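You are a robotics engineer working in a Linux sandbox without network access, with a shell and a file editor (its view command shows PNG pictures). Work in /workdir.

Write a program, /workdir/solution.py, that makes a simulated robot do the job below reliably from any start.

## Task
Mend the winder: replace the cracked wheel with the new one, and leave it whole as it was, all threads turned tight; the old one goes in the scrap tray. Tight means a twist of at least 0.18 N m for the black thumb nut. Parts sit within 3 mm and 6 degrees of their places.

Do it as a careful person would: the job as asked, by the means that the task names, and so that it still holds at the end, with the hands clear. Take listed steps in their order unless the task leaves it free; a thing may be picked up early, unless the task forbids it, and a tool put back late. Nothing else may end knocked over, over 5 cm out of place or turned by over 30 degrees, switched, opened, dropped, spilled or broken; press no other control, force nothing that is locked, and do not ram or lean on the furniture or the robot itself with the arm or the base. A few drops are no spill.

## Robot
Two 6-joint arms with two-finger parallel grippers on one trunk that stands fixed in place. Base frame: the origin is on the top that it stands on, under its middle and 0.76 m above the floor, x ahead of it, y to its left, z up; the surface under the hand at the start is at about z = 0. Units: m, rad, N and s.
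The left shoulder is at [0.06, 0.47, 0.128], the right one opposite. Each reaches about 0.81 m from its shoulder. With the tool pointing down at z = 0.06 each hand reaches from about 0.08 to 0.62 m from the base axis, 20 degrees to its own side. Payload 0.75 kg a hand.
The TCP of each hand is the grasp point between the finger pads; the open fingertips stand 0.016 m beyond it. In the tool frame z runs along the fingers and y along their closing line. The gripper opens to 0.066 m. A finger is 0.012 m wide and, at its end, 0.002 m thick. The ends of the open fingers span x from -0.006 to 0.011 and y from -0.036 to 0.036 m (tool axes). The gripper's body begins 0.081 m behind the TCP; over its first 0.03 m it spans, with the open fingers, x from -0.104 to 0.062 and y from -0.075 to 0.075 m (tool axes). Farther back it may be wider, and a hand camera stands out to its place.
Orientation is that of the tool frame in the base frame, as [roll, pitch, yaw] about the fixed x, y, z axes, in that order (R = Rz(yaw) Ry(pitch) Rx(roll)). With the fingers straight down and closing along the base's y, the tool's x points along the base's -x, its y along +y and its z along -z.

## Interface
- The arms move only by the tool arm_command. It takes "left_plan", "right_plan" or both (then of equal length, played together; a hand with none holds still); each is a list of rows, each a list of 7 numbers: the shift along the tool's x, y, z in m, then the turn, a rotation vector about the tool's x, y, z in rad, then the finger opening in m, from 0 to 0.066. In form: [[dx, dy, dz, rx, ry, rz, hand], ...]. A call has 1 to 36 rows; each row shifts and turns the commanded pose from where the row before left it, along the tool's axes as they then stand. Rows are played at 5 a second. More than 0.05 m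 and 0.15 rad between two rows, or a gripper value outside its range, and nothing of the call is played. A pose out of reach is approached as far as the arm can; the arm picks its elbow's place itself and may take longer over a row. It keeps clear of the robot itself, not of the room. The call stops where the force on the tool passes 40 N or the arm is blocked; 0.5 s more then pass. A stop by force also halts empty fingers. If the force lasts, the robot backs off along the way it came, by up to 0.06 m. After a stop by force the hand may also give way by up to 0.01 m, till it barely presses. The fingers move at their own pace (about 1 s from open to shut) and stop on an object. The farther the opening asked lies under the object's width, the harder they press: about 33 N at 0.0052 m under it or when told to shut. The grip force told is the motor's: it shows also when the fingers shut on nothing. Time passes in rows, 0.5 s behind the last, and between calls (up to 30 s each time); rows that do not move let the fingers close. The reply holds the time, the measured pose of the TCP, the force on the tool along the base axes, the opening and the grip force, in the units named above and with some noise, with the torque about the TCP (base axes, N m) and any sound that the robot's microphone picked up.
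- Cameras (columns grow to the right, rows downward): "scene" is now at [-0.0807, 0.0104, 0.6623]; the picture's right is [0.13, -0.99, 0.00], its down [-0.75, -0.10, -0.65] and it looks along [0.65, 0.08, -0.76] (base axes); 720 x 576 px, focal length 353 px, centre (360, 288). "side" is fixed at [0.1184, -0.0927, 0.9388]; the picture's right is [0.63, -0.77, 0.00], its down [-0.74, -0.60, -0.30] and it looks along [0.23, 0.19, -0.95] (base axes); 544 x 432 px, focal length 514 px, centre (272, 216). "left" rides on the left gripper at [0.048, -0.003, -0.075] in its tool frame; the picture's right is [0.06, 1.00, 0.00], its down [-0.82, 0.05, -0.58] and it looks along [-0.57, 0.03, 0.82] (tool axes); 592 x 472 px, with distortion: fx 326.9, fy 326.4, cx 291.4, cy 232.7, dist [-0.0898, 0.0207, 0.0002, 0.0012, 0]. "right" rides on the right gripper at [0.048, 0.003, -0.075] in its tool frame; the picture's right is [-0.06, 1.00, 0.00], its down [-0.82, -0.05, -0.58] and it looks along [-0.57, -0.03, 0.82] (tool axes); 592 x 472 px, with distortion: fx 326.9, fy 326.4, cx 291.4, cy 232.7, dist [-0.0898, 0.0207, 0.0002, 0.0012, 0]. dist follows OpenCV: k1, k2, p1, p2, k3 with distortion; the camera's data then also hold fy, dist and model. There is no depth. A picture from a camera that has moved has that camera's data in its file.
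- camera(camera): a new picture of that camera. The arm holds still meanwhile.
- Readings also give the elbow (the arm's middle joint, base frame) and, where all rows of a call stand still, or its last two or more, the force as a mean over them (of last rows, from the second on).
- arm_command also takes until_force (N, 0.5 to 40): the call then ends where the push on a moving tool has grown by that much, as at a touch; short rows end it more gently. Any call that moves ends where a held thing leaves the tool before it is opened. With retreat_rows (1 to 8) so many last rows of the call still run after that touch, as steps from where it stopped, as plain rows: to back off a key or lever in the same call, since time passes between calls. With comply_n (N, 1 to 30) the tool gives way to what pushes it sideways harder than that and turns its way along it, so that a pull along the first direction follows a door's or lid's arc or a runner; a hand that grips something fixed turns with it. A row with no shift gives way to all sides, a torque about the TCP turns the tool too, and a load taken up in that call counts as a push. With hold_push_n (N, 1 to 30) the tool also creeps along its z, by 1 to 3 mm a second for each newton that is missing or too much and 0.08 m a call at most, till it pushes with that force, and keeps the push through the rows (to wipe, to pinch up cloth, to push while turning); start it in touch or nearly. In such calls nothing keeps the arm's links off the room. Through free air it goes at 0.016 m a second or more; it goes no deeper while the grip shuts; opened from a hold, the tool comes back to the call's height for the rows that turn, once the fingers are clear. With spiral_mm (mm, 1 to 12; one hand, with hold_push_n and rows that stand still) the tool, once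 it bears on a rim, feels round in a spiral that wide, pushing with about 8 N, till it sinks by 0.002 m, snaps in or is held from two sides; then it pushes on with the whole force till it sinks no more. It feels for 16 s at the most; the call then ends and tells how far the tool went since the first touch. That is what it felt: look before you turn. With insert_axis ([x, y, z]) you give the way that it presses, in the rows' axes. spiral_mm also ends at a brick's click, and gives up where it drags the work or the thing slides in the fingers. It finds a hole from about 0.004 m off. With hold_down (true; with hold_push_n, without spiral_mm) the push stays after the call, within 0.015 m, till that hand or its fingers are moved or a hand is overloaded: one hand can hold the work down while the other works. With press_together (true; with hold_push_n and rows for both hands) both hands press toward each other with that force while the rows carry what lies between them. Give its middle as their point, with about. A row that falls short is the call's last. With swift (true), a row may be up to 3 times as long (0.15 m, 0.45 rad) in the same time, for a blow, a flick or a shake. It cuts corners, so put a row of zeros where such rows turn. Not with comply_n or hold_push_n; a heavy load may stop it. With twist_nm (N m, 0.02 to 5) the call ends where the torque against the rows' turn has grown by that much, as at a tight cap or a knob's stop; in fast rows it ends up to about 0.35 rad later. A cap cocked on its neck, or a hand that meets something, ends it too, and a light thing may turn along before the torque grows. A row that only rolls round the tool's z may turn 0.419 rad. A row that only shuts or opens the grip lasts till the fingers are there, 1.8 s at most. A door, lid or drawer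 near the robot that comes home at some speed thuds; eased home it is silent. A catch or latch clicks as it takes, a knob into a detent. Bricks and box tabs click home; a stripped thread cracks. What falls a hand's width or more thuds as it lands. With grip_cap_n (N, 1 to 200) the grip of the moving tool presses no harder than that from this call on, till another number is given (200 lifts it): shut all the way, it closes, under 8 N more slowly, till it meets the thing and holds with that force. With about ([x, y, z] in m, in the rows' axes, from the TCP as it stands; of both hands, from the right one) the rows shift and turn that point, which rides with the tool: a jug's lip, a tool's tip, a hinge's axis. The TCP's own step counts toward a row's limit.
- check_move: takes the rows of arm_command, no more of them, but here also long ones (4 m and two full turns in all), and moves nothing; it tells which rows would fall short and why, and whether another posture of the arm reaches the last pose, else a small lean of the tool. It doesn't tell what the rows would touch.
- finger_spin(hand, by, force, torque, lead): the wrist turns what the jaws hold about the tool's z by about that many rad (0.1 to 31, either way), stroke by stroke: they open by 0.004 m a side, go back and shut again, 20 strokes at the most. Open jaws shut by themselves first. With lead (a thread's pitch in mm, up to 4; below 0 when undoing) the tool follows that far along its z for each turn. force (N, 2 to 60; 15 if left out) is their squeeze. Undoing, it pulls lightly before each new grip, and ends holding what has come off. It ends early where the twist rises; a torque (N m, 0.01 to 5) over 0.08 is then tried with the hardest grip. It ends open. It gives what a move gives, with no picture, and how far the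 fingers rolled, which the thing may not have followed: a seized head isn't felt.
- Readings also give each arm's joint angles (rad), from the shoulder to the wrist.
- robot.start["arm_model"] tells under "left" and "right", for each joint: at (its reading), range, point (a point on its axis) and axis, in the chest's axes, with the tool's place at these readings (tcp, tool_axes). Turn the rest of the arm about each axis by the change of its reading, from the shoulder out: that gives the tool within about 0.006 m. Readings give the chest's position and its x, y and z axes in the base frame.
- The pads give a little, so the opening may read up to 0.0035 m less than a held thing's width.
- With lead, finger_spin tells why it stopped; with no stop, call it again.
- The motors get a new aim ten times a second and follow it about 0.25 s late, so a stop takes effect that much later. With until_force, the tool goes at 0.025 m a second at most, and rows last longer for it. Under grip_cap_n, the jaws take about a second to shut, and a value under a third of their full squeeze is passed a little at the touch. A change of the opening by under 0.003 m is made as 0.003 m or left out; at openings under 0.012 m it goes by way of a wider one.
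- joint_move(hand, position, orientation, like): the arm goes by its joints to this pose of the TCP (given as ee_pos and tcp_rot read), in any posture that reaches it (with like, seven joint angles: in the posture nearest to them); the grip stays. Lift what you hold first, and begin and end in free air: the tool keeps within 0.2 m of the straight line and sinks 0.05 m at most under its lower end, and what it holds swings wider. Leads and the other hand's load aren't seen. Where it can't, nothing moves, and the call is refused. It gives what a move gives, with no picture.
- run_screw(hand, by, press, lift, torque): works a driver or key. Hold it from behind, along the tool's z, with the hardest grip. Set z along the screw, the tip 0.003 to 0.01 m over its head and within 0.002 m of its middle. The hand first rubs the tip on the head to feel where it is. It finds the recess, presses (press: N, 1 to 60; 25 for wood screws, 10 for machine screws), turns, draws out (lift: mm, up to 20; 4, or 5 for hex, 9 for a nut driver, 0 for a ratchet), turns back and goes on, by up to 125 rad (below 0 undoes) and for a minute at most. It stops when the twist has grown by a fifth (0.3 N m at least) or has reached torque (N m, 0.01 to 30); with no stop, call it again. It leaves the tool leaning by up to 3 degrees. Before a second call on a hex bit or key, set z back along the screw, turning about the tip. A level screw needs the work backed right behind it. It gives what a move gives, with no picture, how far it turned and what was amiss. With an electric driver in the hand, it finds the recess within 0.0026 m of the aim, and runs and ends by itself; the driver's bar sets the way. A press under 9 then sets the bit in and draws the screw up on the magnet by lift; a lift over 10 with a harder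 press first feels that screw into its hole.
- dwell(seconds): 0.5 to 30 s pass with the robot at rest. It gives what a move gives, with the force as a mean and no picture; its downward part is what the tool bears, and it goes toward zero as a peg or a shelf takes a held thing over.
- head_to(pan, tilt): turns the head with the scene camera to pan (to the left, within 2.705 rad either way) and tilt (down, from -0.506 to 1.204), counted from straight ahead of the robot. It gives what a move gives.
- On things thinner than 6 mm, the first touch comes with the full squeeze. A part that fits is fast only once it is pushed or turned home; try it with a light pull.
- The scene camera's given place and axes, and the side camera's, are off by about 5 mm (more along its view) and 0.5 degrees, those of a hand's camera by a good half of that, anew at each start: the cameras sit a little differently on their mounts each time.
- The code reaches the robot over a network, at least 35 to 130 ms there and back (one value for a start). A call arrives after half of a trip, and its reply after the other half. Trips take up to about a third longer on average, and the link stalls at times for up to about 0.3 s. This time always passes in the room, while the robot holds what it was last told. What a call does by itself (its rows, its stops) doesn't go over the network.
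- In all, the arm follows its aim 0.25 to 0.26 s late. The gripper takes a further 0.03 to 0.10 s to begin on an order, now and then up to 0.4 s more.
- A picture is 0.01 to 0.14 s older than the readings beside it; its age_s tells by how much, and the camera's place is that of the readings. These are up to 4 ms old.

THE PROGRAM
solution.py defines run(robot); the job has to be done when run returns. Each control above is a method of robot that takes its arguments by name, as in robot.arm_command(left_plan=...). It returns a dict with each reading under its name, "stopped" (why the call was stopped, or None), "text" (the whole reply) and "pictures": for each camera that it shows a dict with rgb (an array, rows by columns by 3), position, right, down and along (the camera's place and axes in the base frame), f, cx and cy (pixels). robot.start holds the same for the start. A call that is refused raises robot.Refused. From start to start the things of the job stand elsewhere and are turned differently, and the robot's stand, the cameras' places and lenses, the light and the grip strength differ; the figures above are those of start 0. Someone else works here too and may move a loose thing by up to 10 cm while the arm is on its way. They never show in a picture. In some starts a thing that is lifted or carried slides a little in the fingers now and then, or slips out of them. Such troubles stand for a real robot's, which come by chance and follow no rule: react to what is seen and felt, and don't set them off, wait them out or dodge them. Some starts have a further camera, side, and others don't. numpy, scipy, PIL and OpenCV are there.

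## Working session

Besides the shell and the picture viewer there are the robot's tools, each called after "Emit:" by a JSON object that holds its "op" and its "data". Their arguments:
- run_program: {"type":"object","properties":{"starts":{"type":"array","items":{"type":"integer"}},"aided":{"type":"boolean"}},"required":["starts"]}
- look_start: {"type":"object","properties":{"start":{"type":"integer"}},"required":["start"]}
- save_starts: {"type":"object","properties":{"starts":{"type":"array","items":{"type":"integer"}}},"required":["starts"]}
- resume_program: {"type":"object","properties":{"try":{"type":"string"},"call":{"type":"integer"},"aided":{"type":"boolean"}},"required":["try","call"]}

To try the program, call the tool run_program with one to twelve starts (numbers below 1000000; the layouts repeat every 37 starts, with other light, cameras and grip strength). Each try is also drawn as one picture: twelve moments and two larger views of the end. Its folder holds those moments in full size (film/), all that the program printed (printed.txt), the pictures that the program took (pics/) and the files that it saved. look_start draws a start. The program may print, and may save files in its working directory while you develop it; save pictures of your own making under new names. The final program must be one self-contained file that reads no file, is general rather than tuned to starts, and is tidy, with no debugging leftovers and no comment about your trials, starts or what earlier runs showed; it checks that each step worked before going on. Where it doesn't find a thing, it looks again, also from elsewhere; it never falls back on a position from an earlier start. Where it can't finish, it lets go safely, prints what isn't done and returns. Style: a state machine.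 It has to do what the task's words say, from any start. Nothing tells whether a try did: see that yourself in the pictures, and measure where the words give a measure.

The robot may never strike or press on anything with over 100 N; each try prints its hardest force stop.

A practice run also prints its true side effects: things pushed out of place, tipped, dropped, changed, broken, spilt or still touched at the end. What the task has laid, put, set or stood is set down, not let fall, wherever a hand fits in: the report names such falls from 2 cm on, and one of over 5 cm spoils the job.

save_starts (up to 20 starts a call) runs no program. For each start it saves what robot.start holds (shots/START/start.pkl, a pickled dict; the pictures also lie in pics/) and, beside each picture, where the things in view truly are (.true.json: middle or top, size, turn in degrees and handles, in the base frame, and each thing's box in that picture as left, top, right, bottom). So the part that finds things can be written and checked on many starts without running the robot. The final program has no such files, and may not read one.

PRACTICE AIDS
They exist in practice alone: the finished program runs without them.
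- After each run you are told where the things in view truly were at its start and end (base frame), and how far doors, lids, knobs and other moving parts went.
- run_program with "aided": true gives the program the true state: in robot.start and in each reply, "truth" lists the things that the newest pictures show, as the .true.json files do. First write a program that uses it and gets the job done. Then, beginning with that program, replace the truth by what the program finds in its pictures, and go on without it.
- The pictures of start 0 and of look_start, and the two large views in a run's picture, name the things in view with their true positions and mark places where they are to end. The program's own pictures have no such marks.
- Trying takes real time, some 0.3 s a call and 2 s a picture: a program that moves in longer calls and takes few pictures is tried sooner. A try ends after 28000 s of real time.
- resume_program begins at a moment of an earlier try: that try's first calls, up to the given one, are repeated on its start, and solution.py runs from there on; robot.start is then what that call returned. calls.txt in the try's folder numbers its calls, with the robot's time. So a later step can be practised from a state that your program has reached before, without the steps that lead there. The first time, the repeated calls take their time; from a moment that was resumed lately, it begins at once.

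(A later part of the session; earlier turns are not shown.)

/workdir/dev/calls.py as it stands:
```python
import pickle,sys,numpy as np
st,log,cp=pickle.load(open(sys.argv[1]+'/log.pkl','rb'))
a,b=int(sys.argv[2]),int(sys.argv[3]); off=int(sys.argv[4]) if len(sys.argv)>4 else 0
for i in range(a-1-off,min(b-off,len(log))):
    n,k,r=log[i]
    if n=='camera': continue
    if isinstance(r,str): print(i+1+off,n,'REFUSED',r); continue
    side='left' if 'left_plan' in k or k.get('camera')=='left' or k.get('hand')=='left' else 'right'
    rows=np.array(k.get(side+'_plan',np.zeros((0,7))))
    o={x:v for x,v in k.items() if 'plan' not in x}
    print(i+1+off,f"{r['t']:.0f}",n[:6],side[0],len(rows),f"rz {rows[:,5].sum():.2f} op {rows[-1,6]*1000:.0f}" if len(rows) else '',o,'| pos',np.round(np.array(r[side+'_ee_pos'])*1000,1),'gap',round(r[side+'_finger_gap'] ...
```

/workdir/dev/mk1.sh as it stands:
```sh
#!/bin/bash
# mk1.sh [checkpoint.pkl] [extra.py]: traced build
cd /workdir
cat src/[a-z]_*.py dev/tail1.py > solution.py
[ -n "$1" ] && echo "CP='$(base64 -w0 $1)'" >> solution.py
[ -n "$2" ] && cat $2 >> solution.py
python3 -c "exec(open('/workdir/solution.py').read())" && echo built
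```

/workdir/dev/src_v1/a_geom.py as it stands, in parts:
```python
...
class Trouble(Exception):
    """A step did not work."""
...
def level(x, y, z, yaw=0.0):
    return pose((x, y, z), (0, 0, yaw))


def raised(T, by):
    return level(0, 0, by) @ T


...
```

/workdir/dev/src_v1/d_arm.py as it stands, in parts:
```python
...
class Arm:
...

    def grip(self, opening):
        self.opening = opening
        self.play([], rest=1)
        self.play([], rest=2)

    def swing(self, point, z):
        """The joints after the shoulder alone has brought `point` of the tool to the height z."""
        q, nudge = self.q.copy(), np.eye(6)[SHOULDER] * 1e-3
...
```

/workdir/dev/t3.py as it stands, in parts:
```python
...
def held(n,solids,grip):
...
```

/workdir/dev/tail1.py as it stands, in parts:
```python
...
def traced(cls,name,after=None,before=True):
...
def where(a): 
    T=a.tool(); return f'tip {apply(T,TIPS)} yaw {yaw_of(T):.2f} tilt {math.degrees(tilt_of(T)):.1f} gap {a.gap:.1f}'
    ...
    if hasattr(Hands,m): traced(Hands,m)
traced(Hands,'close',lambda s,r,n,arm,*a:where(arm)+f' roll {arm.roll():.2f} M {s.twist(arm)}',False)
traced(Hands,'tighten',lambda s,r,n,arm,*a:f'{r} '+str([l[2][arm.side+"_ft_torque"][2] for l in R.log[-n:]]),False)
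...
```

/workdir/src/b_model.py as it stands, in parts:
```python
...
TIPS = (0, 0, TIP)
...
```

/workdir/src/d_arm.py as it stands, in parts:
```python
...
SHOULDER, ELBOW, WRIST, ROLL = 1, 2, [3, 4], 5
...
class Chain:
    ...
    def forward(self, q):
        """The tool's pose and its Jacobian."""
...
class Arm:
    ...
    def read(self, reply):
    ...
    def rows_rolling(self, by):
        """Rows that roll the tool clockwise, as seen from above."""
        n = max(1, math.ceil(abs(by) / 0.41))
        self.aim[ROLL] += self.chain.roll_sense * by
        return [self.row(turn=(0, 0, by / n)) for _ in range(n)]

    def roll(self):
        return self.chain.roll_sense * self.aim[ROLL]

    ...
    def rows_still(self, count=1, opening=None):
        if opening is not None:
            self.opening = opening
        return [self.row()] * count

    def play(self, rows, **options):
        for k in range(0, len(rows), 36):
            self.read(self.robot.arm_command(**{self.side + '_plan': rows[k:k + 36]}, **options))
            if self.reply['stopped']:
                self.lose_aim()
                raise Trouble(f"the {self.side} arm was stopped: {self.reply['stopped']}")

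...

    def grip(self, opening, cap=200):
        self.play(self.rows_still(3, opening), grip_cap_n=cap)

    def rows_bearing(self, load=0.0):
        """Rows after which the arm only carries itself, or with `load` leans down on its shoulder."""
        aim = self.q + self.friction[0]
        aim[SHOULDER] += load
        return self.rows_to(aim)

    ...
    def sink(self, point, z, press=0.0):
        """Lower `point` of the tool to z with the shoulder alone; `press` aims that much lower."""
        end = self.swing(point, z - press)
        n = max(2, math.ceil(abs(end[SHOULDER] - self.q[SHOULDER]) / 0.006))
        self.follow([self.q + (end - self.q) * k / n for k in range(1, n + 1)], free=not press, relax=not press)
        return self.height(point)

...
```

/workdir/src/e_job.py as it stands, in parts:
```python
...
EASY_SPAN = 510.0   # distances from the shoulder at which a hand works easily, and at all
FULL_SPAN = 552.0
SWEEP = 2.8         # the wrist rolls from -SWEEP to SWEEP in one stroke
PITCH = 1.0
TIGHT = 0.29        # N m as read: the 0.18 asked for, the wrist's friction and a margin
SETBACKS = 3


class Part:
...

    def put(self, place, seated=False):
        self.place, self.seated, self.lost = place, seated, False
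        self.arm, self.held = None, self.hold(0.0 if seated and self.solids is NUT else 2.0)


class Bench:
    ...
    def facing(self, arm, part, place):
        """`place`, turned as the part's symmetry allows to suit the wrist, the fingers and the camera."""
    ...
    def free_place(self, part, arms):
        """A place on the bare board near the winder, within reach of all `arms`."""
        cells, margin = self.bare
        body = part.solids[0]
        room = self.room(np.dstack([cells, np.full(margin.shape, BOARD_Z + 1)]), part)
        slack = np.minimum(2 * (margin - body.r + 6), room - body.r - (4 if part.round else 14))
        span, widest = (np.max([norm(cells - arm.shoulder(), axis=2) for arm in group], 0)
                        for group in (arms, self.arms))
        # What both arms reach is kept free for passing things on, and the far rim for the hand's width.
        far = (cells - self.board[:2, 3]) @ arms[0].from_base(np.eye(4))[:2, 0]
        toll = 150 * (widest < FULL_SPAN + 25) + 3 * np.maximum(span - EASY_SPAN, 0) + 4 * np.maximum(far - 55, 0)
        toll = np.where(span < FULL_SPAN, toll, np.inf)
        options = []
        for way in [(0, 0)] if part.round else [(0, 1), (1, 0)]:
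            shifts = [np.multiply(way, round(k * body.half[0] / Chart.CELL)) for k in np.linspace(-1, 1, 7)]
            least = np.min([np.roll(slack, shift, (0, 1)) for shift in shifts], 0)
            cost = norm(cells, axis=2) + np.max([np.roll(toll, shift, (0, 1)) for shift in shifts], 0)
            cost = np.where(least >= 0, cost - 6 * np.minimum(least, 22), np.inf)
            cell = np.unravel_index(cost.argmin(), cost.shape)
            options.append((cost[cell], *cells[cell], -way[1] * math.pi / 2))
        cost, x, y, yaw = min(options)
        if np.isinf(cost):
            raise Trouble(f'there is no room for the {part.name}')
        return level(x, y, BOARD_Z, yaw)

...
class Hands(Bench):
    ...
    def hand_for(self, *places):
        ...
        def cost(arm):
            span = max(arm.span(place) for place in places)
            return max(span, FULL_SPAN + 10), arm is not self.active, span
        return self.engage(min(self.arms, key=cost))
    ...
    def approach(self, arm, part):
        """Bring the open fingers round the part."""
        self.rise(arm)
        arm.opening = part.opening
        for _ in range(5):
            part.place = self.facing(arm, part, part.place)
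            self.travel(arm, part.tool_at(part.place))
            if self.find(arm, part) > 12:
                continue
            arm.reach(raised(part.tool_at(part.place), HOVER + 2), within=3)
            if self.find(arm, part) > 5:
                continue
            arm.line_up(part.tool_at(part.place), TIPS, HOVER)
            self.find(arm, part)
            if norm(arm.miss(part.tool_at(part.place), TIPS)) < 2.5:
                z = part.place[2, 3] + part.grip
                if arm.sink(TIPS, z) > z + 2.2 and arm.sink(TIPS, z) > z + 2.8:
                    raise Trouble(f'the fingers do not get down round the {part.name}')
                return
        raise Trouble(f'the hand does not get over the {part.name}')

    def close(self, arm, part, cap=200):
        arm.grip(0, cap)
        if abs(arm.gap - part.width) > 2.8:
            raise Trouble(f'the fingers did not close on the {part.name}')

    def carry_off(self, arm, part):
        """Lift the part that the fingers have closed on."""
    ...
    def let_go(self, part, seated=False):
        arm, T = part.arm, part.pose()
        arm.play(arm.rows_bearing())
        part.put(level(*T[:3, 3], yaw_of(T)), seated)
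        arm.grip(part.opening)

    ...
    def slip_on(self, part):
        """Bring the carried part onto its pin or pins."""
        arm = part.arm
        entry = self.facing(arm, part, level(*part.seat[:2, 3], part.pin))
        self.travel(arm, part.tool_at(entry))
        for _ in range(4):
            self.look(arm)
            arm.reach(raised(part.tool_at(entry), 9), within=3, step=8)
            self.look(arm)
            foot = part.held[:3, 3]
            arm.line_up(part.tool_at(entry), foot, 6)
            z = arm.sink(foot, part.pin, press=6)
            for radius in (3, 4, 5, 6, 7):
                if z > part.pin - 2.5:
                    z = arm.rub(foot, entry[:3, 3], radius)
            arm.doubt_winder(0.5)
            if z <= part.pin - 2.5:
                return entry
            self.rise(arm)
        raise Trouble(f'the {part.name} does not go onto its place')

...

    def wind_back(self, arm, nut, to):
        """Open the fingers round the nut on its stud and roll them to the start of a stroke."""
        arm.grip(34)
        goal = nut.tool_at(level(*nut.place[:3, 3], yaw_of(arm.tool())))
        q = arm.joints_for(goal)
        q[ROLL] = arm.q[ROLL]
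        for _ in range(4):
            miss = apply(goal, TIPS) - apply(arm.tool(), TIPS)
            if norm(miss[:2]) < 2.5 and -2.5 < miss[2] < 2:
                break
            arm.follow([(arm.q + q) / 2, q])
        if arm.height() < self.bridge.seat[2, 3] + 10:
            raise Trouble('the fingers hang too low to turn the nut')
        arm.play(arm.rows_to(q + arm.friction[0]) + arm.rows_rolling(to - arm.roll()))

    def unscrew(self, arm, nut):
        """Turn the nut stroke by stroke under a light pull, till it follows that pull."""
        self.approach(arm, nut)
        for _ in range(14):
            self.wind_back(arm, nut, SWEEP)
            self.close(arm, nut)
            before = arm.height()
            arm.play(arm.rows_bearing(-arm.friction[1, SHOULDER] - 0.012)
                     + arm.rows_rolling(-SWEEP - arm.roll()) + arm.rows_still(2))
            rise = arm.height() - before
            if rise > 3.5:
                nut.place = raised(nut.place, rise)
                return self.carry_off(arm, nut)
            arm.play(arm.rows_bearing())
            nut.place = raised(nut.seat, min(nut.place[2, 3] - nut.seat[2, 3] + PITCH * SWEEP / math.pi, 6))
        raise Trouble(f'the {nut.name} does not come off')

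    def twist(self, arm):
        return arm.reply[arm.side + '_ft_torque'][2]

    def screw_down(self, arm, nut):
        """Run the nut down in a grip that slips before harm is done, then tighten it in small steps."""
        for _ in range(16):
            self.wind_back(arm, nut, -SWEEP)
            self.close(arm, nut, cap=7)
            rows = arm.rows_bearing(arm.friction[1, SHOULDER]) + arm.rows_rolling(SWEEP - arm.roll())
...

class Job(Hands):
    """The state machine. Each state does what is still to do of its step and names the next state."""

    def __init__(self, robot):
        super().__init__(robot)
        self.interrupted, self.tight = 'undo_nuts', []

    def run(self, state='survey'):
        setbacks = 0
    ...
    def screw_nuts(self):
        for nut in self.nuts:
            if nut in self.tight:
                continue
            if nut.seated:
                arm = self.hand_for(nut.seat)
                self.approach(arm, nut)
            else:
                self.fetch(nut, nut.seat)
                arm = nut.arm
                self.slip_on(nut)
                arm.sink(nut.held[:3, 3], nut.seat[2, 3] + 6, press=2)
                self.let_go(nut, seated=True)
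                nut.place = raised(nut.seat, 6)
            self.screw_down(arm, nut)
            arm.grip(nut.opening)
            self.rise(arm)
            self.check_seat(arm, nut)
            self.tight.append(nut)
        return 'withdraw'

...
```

```bash
cd /workdir; for s in 5 11; do grep -v "joints allow" runs/014_start$s/trace.txt | sed -n '/===== screw_nuts/,$p' | grep -v " look \| sight: \| rest " | cut -c1-150 | head -70; echo; done; grep -l finger_spin dev/*.py; ls runs
```

```text
 227   424 ===== screw_nuts
 228   429 approach left far nut
 234   441  line_up: 1 calls miss [ 0.5 -0.6] h 13.8
 236   444  sink: to 14.8 at [-83.  131.4  15.7]
 237   446 close: tip [-82.9 131.3  15.8] yaw 2.75 tilt 0.5 gap 24.7 roll 2.19 M -0.01
 237   446 carry_off left far nut
 239   450 slip_on far nut
 246   464  line_up: 2 calls miss [ 0.4 -0.1] h 4.3
 247   466  sink: to 73.0 at [40.7  0.2 72.2]
 248   470  rub: 3 at [41.4  0.1 66. ]
 249   472 sink: to 66.0 at [41.7 -0.2 65.1]
 249   472 let_go far nut
 251   474 screw_down left far nut
 256   481  close: tip [41.2  0.7 69.1] yaw 1.60 tilt 0.3 gap 26.5 roll -2.80 M 0.05
 263   496  close: tip [41.2  0.8 71.7] yaw 1.61 tilt 0.1 gap 26.5 roll -2.80 M 0.04
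 268   509  close: tip [41.4 -0.6 71.5] yaw 1.61 tilt 0.3 gap 26.5 roll -2.80 M 0.02
 273   521  close: tip [41.5  0.6 69.1] yaw 1.61 tilt 0.1 gap 25.7 roll -2.80 M -0.01
 278   533  close: tip [41.2 -0.1 68.3] yaw 1.60 tilt 0.0 gap 25.7 roll -2.80 M 0.01
 283   546  close: tip [41.2  0.4 67.4] yaw 1.61 tilt 0.2 gap 26.0 roll -2.80 M 0.01
 288   557  close: tip [41.2  0.4 65. ] yaw 1.61 tilt 0.2 gap 26.3 roll -2.80 M 0.03
 294   570  close: tip [41.1  1.  62.6] yaw 1.61 tilt 0.2 gap 25.5 roll -2.80 M -0.02
 296   576  TROUBLE in close the fingers did not close on the far nut
 296   576 ===== recover
 297   578 ===== survey
 302   590 overview: 0.97/197 [271.4   0.2   5.2]/-0.09
 302   590 ===== screw_nuts
 302   590 calibrate right
 308   606 approach right far nut
 316   617  line_up: 4 calls miss [0.2 0.4] h 13.3
 318   619  sink: to 65.5 at [41.3 -0.4 67.2]
 318   619 screw_down right far nut
 321   625  close: tip [42.3 -0.  66.3] yaw -2.38 tilt 0.4 gap 25.5 roll -2.80 M 0.02
 323   629  TROUBLE in close the fingers did not close on the far nut
 323   629 ===== recover
 324   631 ===== survey
 328   639 overview: 0.98/199 [273.8   4.8   5.3]/-0.07
 328   639 ===== screw_nuts
 328   639 calibrate left
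 334   654 approach left far nut
 347   675  line_up: 8 calls miss [-0.5  0.7] h 13.7
 349   677  sink: to 65.5 at [40.1 -1.  67.1]
 349   677 screw_down left far nut
 352   682  close: tip [41.2 -0.4 62.5] yaw 1.68 tilt 0.4 gap 26.3 roll -2.80 M 0.01
 354   687  TROUBLE in close the fingers did not close on the far nut
 354   687 ===== recover
 355   688 ===== survey
 359   697 overview: 0.96/191 [286.2  -1.5   5.1]/-0.17
 359   697 ===== screw_nuts
 359   697 calibrate right
 365   713 approach right far nut
 373   722  line_up: 2 calls miss [-0.5  0.4] h 14.3
 375   724  sink: to 65.5 at [42.1 -0.3 65.1]
 375   724 screw_down right far nut
 378   730  close: tip [43.1 -0.4 63.7] yaw -2.32 tilt 0.6 gap 25.5 roll -2.80 M 0.01
 380   734  TROUBLE in close the fingers did not close on the far nut
 380   734 ===== give_up

 299   586 ===== screw_nuts
 299   586 approach left far nut
 306   600  line_up: 3 calls miss [-0.8 -0.2] h 15.5
 308   603  sink: to 14.2 at [-84.7   3.   14.1]
 309   604 close: tip [-84.6   2.9  14.2] yaw -3.13 tilt 0.2 gap 25.7 roll 1.99 M -0.03
 309   604 carry_off left far nut
 311   609 slip_on far nut
 317   621  line_up: 2 calls miss [ 0.5 -0.2] h 8.3
 318   624  sink: to 73.0 at [41.  -0.1 68.2]
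 319   625 sink: to 66.0 at [41.4  0.1 64.8]
 319   625 let_go far nut
 321   627 screw_down left far nut
 324   632  close: tip [40.9  0.4 65.8] yaw 1.90 tilt 0.7 gap 26.4 roll -2.80 M -0.01
 331   647  close: tip [41.5 -0.  71. ] yaw 1.90 tilt 0.2 gap 26.0 roll -2.80 M -0.02
 336   659  close: tip [41.3  0.2 70. ] yaw 1.89 tilt 0.1 gap 25.7 roll -2.80 M -0.02
 341   672  close: tip [41.5  0.3 68.9] yaw 1.89 tilt 0.1 gap 25.4 roll -2.80 M -0.01
 346   685  close: tip [41.5 -0.  68.2] yaw 1.90 tilt 0.1 gap 25.7 roll -2.80 M 0.06
 351   698  close: tip [41.3 -0.  66.5] yaw 1.89 tilt 0.0 gap 26.4 roll -2.80 M 0.05
 356   711  close: tip [41.1  0.3 65.3] yaw 1.90 tilt 0.2 gap 26.4 roll -2.80 M 0.03
 361   724  close: tip [41.4 -0.3 64.3] yaw 1.90 tilt 0.1 gap 26.4 roll -2.80 M 0.03
 363   732  TROUBLE in close the fingers did not close on the far nut
 363   732 ===== recover
 364   733 ===== survey
 368   744 overview: 0.96/152 [314.4 106.8   2.7]/0.01
 368   744 ===== screw_nuts
 368   744 calibrate left
 374   759 approach left far nut
 380   766  line_up: 2 calls miss [-0.2 -0.1] h 14.9
 382   768  sink: to 65.5 at [41.3 -0.1 66.2]
 382   768 screw_down left far nut
 385   773  close: tip [41.  -0.3 66.6] yaw 1.86 tilt 0.3 gap 26.4 roll -2.80 M 0.04
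 387   779  TROUBLE in close the fingers did not close on the far nut
 387   779 ===== recover
 388   781 ===== survey
 392   792 overview: 0.94/152 [310.5 109.9   2.8]/0.04
 392   792 ===== screw_nuts
 392   792 calibrate left
 398   807 approach left far nut
 404   814  line_up: 2 calls miss [-0.3  0.3] h 12.3
 406   816  sink: to 65.5 at [40.8 -1.  65.4]
 406   816 screw_down left far nut
 409   821  close: tip [41.  -0.9 64.6] yaw 1.83 tilt 0.1 gap 26.4 roll -2.80 M 0.02
 411   827  TROUBLE in close the fingers did not close on the far nut
 411   827 ===== recover
 412   828 ===== survey
 416   836 overview: 0.99/155 [318.  107.5   3. ]/-0.01
 416   836 ===== screw_nuts
 416   836 calibrate left
 422   850 approach left far nut
 429   859  line_up: 3 calls miss [ 0.  -0.6] h 15.2
 431   862  sink: to 65.5 at [40.5  0.8 66.7]
 431   862 screw_down left far nut
 434   867  close: tip [41.8 -1.1 65.9] yaw 1.90 tilt 0.3 gap 26.4 roll -2.80 M 0.01
 436   872  TROUBLE in close the fingers did not close on the far nut
 436   872 ===== give_up

dev/e4.py
003_start0
004_start6
005_start3
006_start0
007_start0
008_start0
009_start0
010_start0
011_start0
012_start0
013_start0
014_start0
014_start11
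014_start5
```

```bash
cd /workdir; cat dev/e4.py; for r in 007 008 009 010 011 012; do echo "== $r"; grep -c finger_spin runs/${r}_start0/calls.txt; done
```

```text
def look(arm, things, wide=False, tag=''):
    view=arm.picture(); 
    if arm.gap>60:
        ex=arm.expect(lambda e: inv(arm.lens(e)))
        f=Fit(view,lambda T: finger_edges(view,T,arm.gap),ex[0],ex[2]+spread([.1]*3,[.001]*3),(20,8,4,2.5) if wide else (4,2.5))
        if f.share>.5: arm.learn((ex[0],ex[1],ex[2]+spread([.1]*3,[.001]*3)),f)
        print('  fingers',round(f.share,2),arm.errors[6:9])
    view.mask_fingers(inv(arm.lens()),arm.gap)
    ex=arm.expect(lambda e: inv(arm.eye(e)))
    at=lambda T,sp=4: outline(view,WINDER,T,[(BOARD,T)]+[(s,T@p) for s,p in things],sp)
    start=best_shift(view,at(ex[0],8),60)@ex[0] if wide else None
    f=Fit(view,at,ex[0],ex[2],(12,8,4,2.5) if wide else (8,4,2.5),start)
    before=arm.tool()
    if f.share>.5: arm.learn(ex,f)
    d=log(inv(before)@arm.tool())
    print(tag,'pic',len(arm.robot.log),'share',round(f.share,2),f.count,'jump',d[:3],np.degrees(d[3:]),'tool',arm.tool()[:3,3],'tilt',np.degrees(turn_of(level(0,0,0,-yaw_of(arm.tool()))@arm.tool()@DOWN)))
    arm.robot.notes.append((len(arm.robot.log),arm.eye(),arm.lens(),arm.gap))
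    return view
def run(robot):
    R=Rec(robot)
    try:
        L=Arm(R,'left'); B=Arm(R,'right')
        W=true(R,'bobbin winder')[0]
        for a in (L,B): a.errors[12:14]=W[:2]
        B.move(level(220-W[0],-360-W[1],220)@DOWN)
        things=[(NUT,level(41,0,60)),(NUT,level(-41,0,60)),(BRIDGE,level(0,0,52)),(wheel('brown'),level(0,0,26))]
        L.move(level(-10,10,170)@DOWN); look(L,things,True)
        L.move(level(0,0,135,-1.5)@DOWN); look(L,things,True)
        L.move(level(20,0,125)@DOWN); look(L,things)
        L.grip(40)
        goal=level(41,0,62.5+TIP)@DOWN; tip=(0,0,TIP)
        L.reach(raised(goal,22)); look(L,things)
        n=len(R.log); ok=L.line_up(goal,tip,17); print('line_up',ok,len(R.log)-n,L.friction.T*1000); look(L,things)
        print('sink',L.sink(tip,62.5)); look(L,things)
        L.grip(0); print('gap',L.gap); look(L,things)
        for i in range(4):
            r=R.finger_spin(hand='left',by=-31,force=30,lead=-1.0); print(r['text']); L.read(r); L.lose_aim(); L.opening=L.gap
            look(L,things); print(true(R,'black thumb nut'))
            if L.gap<29: break
        L.opening=0
        L.move(raised(L.tool(),20)); look(L,things[1:]); print(true(R,'black thumb nut'),L.gap)
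    finally: R.save()
== 007
0
== 008
0
== 009
0
== 010
0
== 011
0
== 012
0
```

```bash
cd /workdir; python3 dev/calls.py runs/014_start5 294 296 | cut -c1-260;  python3 dev/calls.py runs/014_start5 321 323 | cut -c1-260; python3 dev/calls.py runs/014_start0 391 397 | cut -c1-300; python3 dev/calls.py runs/014_start0 474 480 | cut -c1-260; head -c 1500 runs/014_start0/printed.txt
```

```text
294 570 arm_co l 3 rz 0.00 op 0 {'grip_cap_n': 7} | pos [301.5  -7.   77.9] gap 25.5 F 6.2 M -0.02 roll 2.796 
295 575 arm_co l 15 rz 5.60 op 0 {'twist_nm': 0.09} | pos [295.3  -2.3  75.6] gap 19.5 F 2.3 M 0.0 roll -2.777 stopped in row 15 (left hand): the held thing left the tool; the commanded pose is now the measured one
296 576 arm_co l 3 rz 0.00 op 0 {'grip_cap_n': 200} | pos [296.9   3.6  75.7] gap 0.0 F 24.8 M 0.08 roll -2.77 
321 625 arm_co r 3 rz 0.00 op 0 {'grip_cap_n': 7} | pos [315.9  -2.2  81.1] gap 25.5 F 6.9 M 0.02 roll -2.794 
322 628 arm_co r 15 rz 5.60 op 0 {'twist_nm': 0.09} | pos [323.  -15.8  80.6] gap 16.4 F 1.1 M 0.08 roll -0.361 stopped in row 8 (right hand): the held thing left the tool; the commanded pose is now the measured one
323 629 arm_co r 3 rz 0.00 op 0 {'grip_cap_n': 200} | pos [315.6 -14.9  80.6] gap 0.0 F 24.4 M -0.01 roll -0.365 
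391 764 arm_co r 3 rz 0.00 op 0 {'grip_cap_n': 7} | pos [366.9   6.9  85.2] gap 26.4 F 8.4 M -0.04 roll -2.806 
392 766 arm_co r 15 rz 5.60 op 0 {'twist_nm': 0.09} | pos [366.6  10.7  83.2] gap 26.7 F 8.1 M -0.14 roll -0.897 stopped in row 8 (right hand): the torque grew by the amount asked; the commanded pose is now the measured one
393 768 arm_co r 3 rz 0.00 op 0 {'grip_cap_n': 200} | pos [366.5  10.7  83.2] gap 25.9 F 30.6 M -0.04 roll -0.901 
394 768 arm_co r 1 rz 0.04 op 0 {} | pos [366.6  10.7  83.2] gap 25.9 F 30.8 M 0.3 roll -0.897 
395 769 arm_co r 1 rz 0.04 op 0 {} | pos [366.6  10.9  83.1] gap 25.9 F 30.6 M 0.36 roll -0.859 
396 770 arm_co r 1 rz -0.02 op 0 {} | pos [366.6  10.8  83.2] gap 25.9 F 30.4 M 0.08 roll -0.855 
397 772 arm_co r 3 rz 0.00 op 36 {'grip_cap_n': 200} | pos [366.4   9.9  83.4] gap 35.9 F 0.0 M -0.01 roll -0.852 
474 953 arm_co l 3 rz 0.00 op 0 {'grip_cap_n': 7} | pos [292.6   5.7  79.6] gap 26.6 F 4.3 M -0.05 roll 2.803 
475 957 arm_co l 15 rz 5.60 op 0 {'twist_nm': 0.09} | pos [293.5   5.1  79.5] gap 26.1 F 6.2 M 0.17 roll -2.779 
476 958 arm_co l 3 rz 0.00 op 0 {'grip_cap_n': 200} | pos [293.5   5.1  79.5] gap 25.1 F 29.6 M 0.15 roll -2.791 
477 959 arm_co l 1 rz 0.04 op 0 {} | pos [293.5   5.1  79.4] gap 25.1 F 30.7 M 0.37 roll -2.805 
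478 960 arm_co l 1 rz 0.04 op 0 {} | pos [293.5   5.1  79.4] gap 25.1 F 30.1 M 0.44 roll -2.848 
479 961 arm_co l 1 rz -0.02 op 0 {} | pos [293.6   4.9  79.7] gap 25.1 F 30.4 M 0.11 roll -2.852 
480 963 arm_co l 3 rz 0.00 op 36 {'grip_cap_n': 200} | pos [293.7   4.9  79.5] gap 36.1 F 0.1 M 0.04 roll -2.852 
Setback in screw_nuts: the fingers did not close on the far nut.
Setback in screw_nuts: the fingers did not close on the far nut.
The far nut is tight: 0.36 N m as read.
The near nut is tight: 0.44 N m as read.
The winder is mended and the cracked wheel lies in the scrap tray.
```

```bash
cd /workdir; python3 - <<'E'
import re
p='src/e_job.py'; s=open(p).read()
a=s.index('    def wind_back('); b=s.index('class Job(Hands)')
s=s[:a]+'''    def wind_back(self, arm, nut, to):
        """Open the fingers round the nut on its stud and grip it anew, at the start of a stroke."""
        arm.play(arm.rows_bearing() + arm.rows_still(3, 34))
        z = nut.place[2, 3] + nut.grip + 1
        for _ in range(4):
            if abs(arm.height() - z) > 2:
                arm.sink(TIPS, z)
        if arm.height() < nut.seat[2, 3] + 3:
            raise Trouble('the fingers hang too low to turn the nut')
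        arm.play(arm.rows_rolling(to - arm.roll()))
        self.close(arm, nut)

    def thread(self, nut, turn):
        """Keep count of the nut's height on its stud as it is turned clockwise."""
        height = nut.place[2, 3] - nut.seat[2, 3] - PITCH * turn / (2 * math.pi)
        nut.place = raised(nut.seat, np.clip(height, 0, THREAD))

    def unscrew(self, arm, nut):
        """Turn the nut stroke by stroke under a light pull, till it follows that pull."""
        self.approach(arm, nut)
        for _ in range(14):
            self.wind_back(arm, nut, SWEEP)
            before = arm.height()
            arm.play(arm.rows_bearing(-arm.friction[1, SHOULDER] - 0.012)
                     + arm.rows_rolling(-SWEEP - arm.roll()) + arm.rows_still(2))
            rise = arm.height() - before
            if rise > 3.5:
                nut.place = raised(nut.place, rise)
                return self.carry_off(arm, nut)
            self.thread(nut, -2 * SWEEP)
        raise Trouble(f'the {nut.name} does not come off')

    def screw_down(self, arm, nut):
        """Run the nut down in steps that shorten as its twist grows, till it is tight."""
        free = [0.05]
        for _ in range(14):
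            self.wind_back(arm, nut, -SWEEP)
            rows, step, twist = arm.rows_bearing(arm.friction[1, SHOULDER]), 0.03, 0.0
            while arm.roll() + step < SWEEP + 0.1:
                arm.play(rows + arm.rows_rolling(step))
                self.thread(nut, step)
                idle = max(np.median(free), 0)
                rows, before, twist = [], twist, arm.twist() - idle
                if min(before, twist) > TIGHT + 0.04 and before + twist > 2 * (TIGHT + 0.08):
                    print(f'The {nut.name} is tight, at about {twist:.2f} N m.')
                    nut.place = nut.seat
                    return arm.play(arm.rows_bearing())
                if twist < 0.08:
                    free.append(twist + idle)
                step = np.clip((TIGHT + 0.08 - twist) / SEAT_RATE, 0.03, 0.38)
        raise Trouble(f'the {nut.name} does not come tight')


'''+s[b:]
s=s.replace('''PITCH = 1.0
TIGHT = 0.29        # N m as read: the 0.18 asked for, the wrist's friction and a margin
SETBACKS = 3
''','''PITCH, THREAD = 1.0, 6.0
TIGHT = 0.18        # N m
SEAT_RATE = 0.7     # N m that a seated nut gains for each further rad
SETBACKS = 6
''')
s=s.replace("FULL_SPAN = 552.0","FULL_SPAN = 563.0")
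s=s.replace("150 * (widest < FULL_SPAN + 25)","150 * (widest < FULL_SPAN + 14)").replace("toll = np.where(span < FULL_SPAN, toll, np.inf)","toll = np.where(span < FULL_SPAN - 11, toll, np.inf)")
s=s.replace("return max(span, FULL_SPAN + 10), arm","return max(span, FULL_SPAN), arm")
s=s.replace('''    def close(self, arm, part, cap=200):
        arm.grip(0, cap)''','''    def close(self, arm, part):
        arm.grip(0)''')
s=s.replace('''            part.place = self.facing(arm, part, part.place)
            self.travel''','''            part.turn_frame(self.facing(arm, part, part.place))
            self.travel''')
s=s.replace('''    def put(self, place, seated=False):''','''    def turn_frame(self, place):
        """Take `place`, which differs only by the part's symmetry, as its pose from now on."""
        self.seat, self.place = self.seat @ inv(self.place) @ place, place

    def put(self, place, seated=False):''')
s=s.replace("entry = self.facing(arm, part, level(*part.seat[:2, 3], part.pin))","entry = self.facing(arm, part, raised(part.seat, part.pin - part.seat[2, 3]))")
s=s.replace('''                arm.sink(nut.held[:3, 3], nut.seat[2, 3] + 6, press=2)
                self.let_go(nut, seated=True)
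                nut.place = raised(nut.seat, 6)''','''                arm.sink(nut.held[:3, 3], nut.seat[2, 3] + THREAD, press=2)
                self.let_go(nut, seated=True)
                nut.place = raised(nut.seat, THREAD)''')
open(p,'w').write(s)
p='src/d_arm.py'; s=open(p).read()
s=s.replace('''    def grip(self, opening, cap=200):
        self.play(self.rows_still(3, opening), grip_cap_n=cap)
''','''    def grip(self, opening):
        self.play(self.rows_still(3, opening))

    def twist(self):
        """The torque that resists a clockwise roll."""
        return -self.chain.forward(self.q)[0][:3, 2] @ self.reply[self.side + '_ft_torque']
''')
open(p,'w').write(s)
p='dev/tail1.py'; s=open(p).read()
s=s.replace("M {s.twist(arm)}","M {arm.twist():.2f}")
s=re.sub(r"traced\(Hands,'tighten'.*\n","traced(Arm,'twist',lambda s,r,n:(f'{r:.2f} roll {s.roll():.2f} '+where(s)) if r>0.1 else None,False)\n",s)
open(p,'w').write(s)
E
grep -n "seat = \|\.seat" src/e_job.py | head -40; dev/mk1.sh runs/014_start0/cp_247_screw_nuts.pkl
```

```text
20:        self.name, self.solids, self.seat, self.pin = name, solids, seat, pin
23:        self.place, self.seated, self.lost = seat, False, True
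38:        self.seat, self.place = self.seat @ inv(self.place) @ place, place
41:        self.place, self.seated, self.lost = place, seated, False
60:            part.put(part.seat, seated=True)
181:        if part.seated:
328:        part.arm, part.held, part.seated = arm, held, False
378:        entry = self.facing(arm, part, raised(part.seat, part.pin - part.seat[2, 3]))
399:        foot, seat = part.held[:3, 3], part.seat[2, 3]
417:            if self.sight(arm, self.look(arm), part, part.seat, rise=3):
418:                off = part.place[:3, 3] - part.seat[:3, 3]
420:                    part.place = part.seat
432:        if arm.height() < nut.seat[2, 3] + 3:
439:        height = nut.place[2, 3] - nut.seat[2, 3] - PITCH * turn / (2 * math.pi)
440:        nut.place = raised(nut.seat, np.clip(height, 0, THREAD))
470:                    nut.place = nut.seat
527:            if nut.seated:
528:                self.unscrew(self.hand_for(*(n.seat for n in self.nuts), self.tray.place), nut)
533:        if self.bridge.seated:
534:            self.take(self.hand_for(self.bridge.seat), self.bridge)
552:        if not self.new.seated:
553:            self.fetch(self.new, self.new.seat)
558:        if not self.bridge.seated:
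559:            self.fetch(self.bridge, self.bridge.seat)
567:            if nut.seated:
568:                arm = self.hand_for(nut.seat)
571:                self.fetch(nut, nut.seat)
574:                arm.sink(nut.held[:3, 3], nut.seat[2, 3] + THREAD, press=2)
576:                nut.place = raised(nut.seat, THREAD)
built
```

Emit:
{"op": "resume_program", "data": {"try": "014_start0", "call": 247}}

```text
start 0: the program ran to its end; ended at 1006 s after 435 calls; force stops 1, the hardest at 40 N; side effects: none; picture: runs/015_start0/film.png
truly, at the start (base frame, m): crank wheel middle [0.315, 0.061, 0.047], turned -90.0 degrees; winder spindle middle [0.315, -0.033, 0.046], turned -90.0 degrees; teal bobbin middle [0.315, -0.033, 0.056], turned -90.0 degrees; teal cotton reel middle [0.315, -0.088, 0.046], turned -90.0 degrees; new wheel middle [0.295, -0.185, 0.022], turned -90.0 degrees; steel bridge middle [0.315, 0.0, 0.056], turned -90.0 degrees; black thumb nut middle [0.274, 0.0, 0.067], turned -90.0 degrees; black thumb nut middle [0.356, 0.0, 0.067], turned -90.0 degrees; cracked wheel middle [0.315, 0.0, 0.039], turned -90.0 degrees; scrap tray top [0.32, 0.195, 0.013], turned -90.0 degrees; scrap tray middle [0.32, 0.195, 0.02], turned -90.0 degrees; bobbin winder middle [0.315, 0.0, 0.042], turned -90.0 degrees; beige work board middle [0.34, 0.0, 0.012], turned -90.0 degrees; leaflet middle [0.63, -0.071, 0.133], turned -103.0 degrees; wrist strap middle [0.276, -0.43, 0.002]; charging cable plug middle [0.325, -0.448, 0.003], turned -54.0 degrees
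truly, at the end (base frame, m): crank wheel middle [0.323, 0.06, 0.047], turned -89.0 degrees; winder spindle middle [0.324, -0.034, 0.046], turned -89.0 degrees; teal bobbin middle [0.324, -0.034, 0.056], turned -89.0 degrees; teal cotton reel middle [0.325, -0.089, 0.046], turned -89.0 degrees; new wheel middle [0.324, -0.001, 0.039], turned 68.0 degrees; steel bridge middle [0.324, -0.001, 0.056], turned 91.0 degrees; black thumb nut middle [0.283, -0.002, 0.067], turned -26.0 degrees; black thumb nut middle [0.365, -0.001, 0.067], turned -149.0 degrees; cracked wheel middle [0.314, 0.194, 0.026], turned 0.0 degrees; scrap tray top [0.322, 0.194, 0.013], turned -90.0 degrees; wrist strap middle [0.276, -0.43, 0.002]; charging cable plug middle [0.325, -0.448, 0.003], turned -54.0 degrees; power bank middle [0.361, -0.515, 0.012], turned -101.0 degrees; scrap tray middle [0.322, 0.194, 0.02], turned -90.0 degrees; handwritten list middle [0.394, 0.477, 0.0], its own corners [[0.267, 0.491, 0.0], [0.338, 0.362, 0.0], [0.522, 0.462, 0.0], [0.451, 0.592, 0.0]], 100% lying open; charging cable middle [0.465, -0.509, 0.014]
Setback in screw_nuts: the left arm was stopped: stopped in row 1 (left hand): the force on the tool passed its limit at 40 N (the readings are from after the stop); the commanded pose is now the measured one.
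The far nut is tight, at about 0.31 N m.
The near nut is tight, at about 0.28 N m.
The winder is mended and the cracked wheel lies in the scrap tray.
```

```bash
cd /workdir; grep -v " look \| sight: " runs/015_start0/trace.txt | cut -c1-170 | head -120
```

```text
 247     0 ===== screw_nuts
 247     0 rest right
 248   484 approach left far nut
 254   494  line_up: 1 calls miss [0.5 0.3] h 15.0
 256   496  sink: to 13.6 at [-82.8 130.2  12.4]
 257   498 close: tip [-82.7 130.1  12.5] yaw 1.57 tilt 0.4 gap 24.9 roll -2.67 M -0.00
 257   498 carry_off left far nut
 259   502 slip_on far nut
 263   508  line_up: 0 calls miss [ 0.1 -0. ] h 9.3
 264   510  sink: to 73.0 at [41.2  0.1 65. ]
 265   512 sink: to 66.0 at [41.3 -0.1 65. ]
 265   512 let_go far nut
 267   514 screw_down left far nut
 269   517  sink: to 72.5 at [43.2 -0.6 69.5]
 270   519  sink: to 72.5 at [43.5 -1.1 72. ]
 272   522  close: tip [41.9 -2.2 73.1] yaw 1.79 tilt 1.3 gap 24.8 roll -2.80 M -0.03
 291   542  close: tip [42.  -1.3 70. ] yaw 1.79 tilt 1.8 gap 25.7 roll -2.80 M -0.05
 309   559  sink: to 70.8 at [43.3 -3.  70.7]
 311   564  close: tip [42.1 -2.5 69.3] yaw 1.79 tilt 2.0 gap 25.7 roll -2.80 M -0.01
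 330   582  sink: to 69.9 at [43.4 -3.1 63.8]
 331   583  sink: to 69.9 at [43.6 -4.1 64.5]
 332   585  sink: to 69.9 at [43.8 -4.1 64.6]
 333   586  sink: to 69.9 at [43.4 -4.7 64.3]
 335   591  close: tip [42.9 -5.5 66.5] yaw 1.78 tilt 1.6 gap 24.8 roll -2.80 M -0.01
 340   595  twist: 0.11 roll -1.48 tip [39.1 -3.8 65.6] yaw 0.48 tilt 2.6 gap 24.8
 341   596  twist: 0.13 roll -1.20 tip [38.7 -3.  65.7] yaw 0.20 tilt 2.8 gap 24.8
 342   597  twist: 0.11 roll -0.95 tip [38.9 -2.3 65.7] yaw -0.06 tilt 3.0 gap 24.8
 354   609  sink: to 69.0 at [45.7 -5.5 64.8]
 355   610  sink: to 69.0 at [46.6 -6.9 68.4]
 357   615  close: tip [44.4 -7.9 68.8] yaw 1.78 tilt 1.2 gap 24.6 roll -2.80 M 0.00
 360   618  twist: 0.11 roll -2.07 tip [40.1 -9.  68.6] yaw 1.07 tilt 1.9 gap 23.5
 361   618  twist: 0.17 roll -1.78 tip [38.  -8.9 68.3] yaw 0.78 tilt 2.3 gap 23.0
 362   619  twist: 0.22 roll -1.59 tip [37.  -7.8 68. ] yaw 0.58 tilt 2.7 gap 23.0
 363   620  twist: 0.18 roll -1.45 tip [36.5 -7.2 68.2] yaw 0.45 tilt 2.9 gap 23.0
 364   621  twist: 0.23 roll -1.26 tip [36.1 -5.8 68.3] yaw 0.26 tilt 3.1 gap 23.0
 365   622  twist: 0.22 roll -1.15 tip [36.2 -5.3 68.2] yaw 0.15 tilt 3.2 gap 23.0
 366   622  twist: 0.19 roll -1.02 tip [36.2 -4.3 67.9] yaw 0.02 tilt 3.3 gap 23.0
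 367   623  twist: 0.16 roll -0.85 tip [36.4 -3.3 68. ] yaw -0.15 tilt 3.3 gap 22.9
 368   624  twist: 0.13 roll -0.64 tip [37.1 -2.1 68.2] yaw -0.36 tilt 3.4 gap 22.9
 369   625  !! arm_command stopped in row 1 (left hand): the force on the tool passed its limit at 40 N (the readings are from after the stop); the commanded pose is now 
 369   625  TROUBLE in screw_down the left arm was stopped: stopped in row 1 (left hand): the force on the tool passed its limit at 40 N (the readings are from after the 
 369   625 ===== recover
 370   627 !! arm_command None ['stops so far: 1, the hardest at 40 N']
 370   627 ===== survey
 370   627 rest left
 371   629  !! arm_command None ['stops so far: 1, the hardest at 40 N']
 372   635  !! arm_command None ['stops so far: 1, the hardest at 40 N']
 372   635 rest right
 373   636  !! arm_command None ['stops so far: 1, the hardest at 40 N']
 374   636 overview: 0.96/199 [317.4 -10.3   0.1]/-0.02
 374   636 ===== screw_nuts
 374   636 calibrate right
 375   644  !! arm_command None ['stops so far: 1, the hardest at 40 N']
 377   648  !! arm_command None ['stops so far: 1, the hardest at 40 N']
 379   652  !! arm_command None ['stops so far: 1, the hardest at 40 N']
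 380   652 approach right far nut
 381   654  !! arm_command None ['stops so far: 1, the hardest at 40 N']
 383   655  !! arm_command None ['stops so far: 1, the hardest at 40 N']
 384   657  !! arm_command None ['stops so far: 1, the hardest at 40 N']
 386   658  !! arm_command None ['stops so far: 1, the hardest at 40 N']
 387   660  !! arm_command None ['stops so far: 1, the hardest at 40 N']
 388   662  !! arm_command None ['stops so far: 1, the hardest at 40 N']
 388   662  line_up: 3 calls miss [-0.6  0. ] h 17.6
 390   665  !! arm_command None ['stops so far: 1, the hardest at 40 N']
 390   665  sink: to 67.7 at [41.7  0.5 68. ]
 390   665 screw_down right far nut
 391   666  !! arm_command None ['stops so far: 1, the hardest at 40 N']
 392   669  !! arm_command None ['stops so far: 1, the hardest at 40 N']
 393   670  !! arm_command None ['stops so far: 1, the hardest at 40 N']
 393   670  close: tip [43.7  1.3 69.7] yaw -2.50 tilt 0.8 gap 24.8 roll -2.80 M -0.04
 394   671  !! arm_command None ['stops so far: 1, the hardest at 40 N']
 395   672  !! arm_command None ['stops so far: 1, the hardest at 40 N']
 396   673  !! arm_command None ['stops so far: 1, the hardest at 40 N']
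 397   674  !! arm_command None ['stops so far: 1, the hardest at 40 N']
 398   675  !! arm_command None ['stops so far: 1, the hardest at 40 N']
 399   675  !! arm_command None ['stops so far: 1, the hardest at 40 N']
 400   676  !! arm_command None ['stops so far: 1, the hardest at 40 N']
 401   677  !! arm_command None ['stops so far: 1, the hardest at 40 N']
 402   678  !! arm_command None ['stops so far: 1, the hardest at 40 N']
 403   679  !! arm_command None ['stops so far: 1, the hardest at 40 N']
 404   680  !! arm_command None ['stops so far: 1, the hardest at 40 N']
 405   681  !! arm_command None ['stops so far: 1, the hardest at 40 N']
 406   682  !! arm_command None ['stops so far: 1, the hardest at 40 N']
 407   682  !! arm_command None ['stops so far: 1, the hardest at 40 N']
 408   683  !! arm_command None ['stops so far: 1, the hardest at 40 N']
 409   684  !! arm_command None ['stops so far: 1, the hardest at 40 N']
 410   686  !! arm_command None ['stops so far: 1, the hardest at 40 N']
 411   687  !! arm_command None ['stops so far: 1, the hardest at 40 N']
 411   687  sink: to 67.8 at [43.9  4.5 66.4]
 412   691  !! arm_command None ['stops so far: 1, the hardest at 40 N']
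 413   692  !! arm_command None ['stops so far: 1, the hardest at 40 N']
 413   692  close: tip [46.   2.8 68. ] yaw -2.50 tilt 1.1 gap 24.8 roll -2.80 M -0.01
 414   693  !! arm_command None ['stops so far: 1, the hardest at 40 N']
 415   694  !! arm_command None ['stops so far: 1, the hardest at 40 N']
 416   695  !! arm_command None ['stops so far: 1, the hardest at 40 N']
 416   695  twist: 0.15 roll -2.09 tip [46.9 -0.  67.5] yaw 3.09 tilt 2.0 gap 24.8
 417   696  !! arm_command None ['stops so far: 1, the hardest at 40 N']
 417   696  twist: 0.12 roll -1.87 tip [46.8 -0.9 67.6] yaw 2.87 tilt 2.2 gap 24.8
 418   696  !! arm_command None ['stops so far: 1, the hardest at 40 N']
 418   696  twist: 0.12 roll -1.61 tip [46.1 -1.8 67.5] yaw 2.61 tilt 2.4 gap 24.8
 419   697  !! arm_command None ['stops so far: 1, the hardest at 40 N']
 419   697  twist: 0.14 roll -1.34 tip [45.6 -2.8 67.4] yaw 2.35 tilt 2.7 gap 24.8
 420   698  !! arm_command None ['stops so far: 1, the hardest at 40 N']
 420   698  twist: 0.10 roll -1.10 tip [44.5 -3.4 67.6] yaw 2.10 tilt 2.9 gap 24.8
 421   699  !! arm_command None ['stops so far: 1, the hardest at 40 N']
 421   699  twist: 0.13 roll -0.80 tip [43.4 -3.5 67.3] yaw 1.81 tilt 3.1 gap 24.8
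 422   700  !! arm_command None ['stops so far: 1, the hardest at 40 N']
 423   700  !! arm_command None ['stops so far: 1, the hardest at 40 N']
 424   701  !! arm_command None ['stops so far: 1, the hardest at 40 N']
 425   702  !! arm_command None ['stops so far: 1, the hardest at 40 N']
 426   703  !! arm_command None ['stops so far: 1, the hardest at 40 N']
 427   704  !! arm_command None ['stops so far: 1, the hardest at 40 N']
 428   705  !! arm_command None ['stops so far: 1, the hardest at 40 N']
 429   705  !! arm_command None ['stops so far: 1, the hardest at 40 N']
 430   706  !! arm_command None ['stops so far: 1, the hardest at 40 N']
 431   707  !! arm_command None ['stops so far: 1, the hardest at 40 N']
 432   709  !! arm_command None ['stops so far: 1, the hardest at 40 N']
 433   712  !! arm_command None ['stops so far: 1, the hardest at 40 N']
 434   714  !! arm_command None ['stops so far: 1, the hardest at 40 N']
 434   714  close: tip [46.6  4.3 69.1] yaw -2.50 tilt 1.1 gap 24.8 roll -2.80 M -0.02
```

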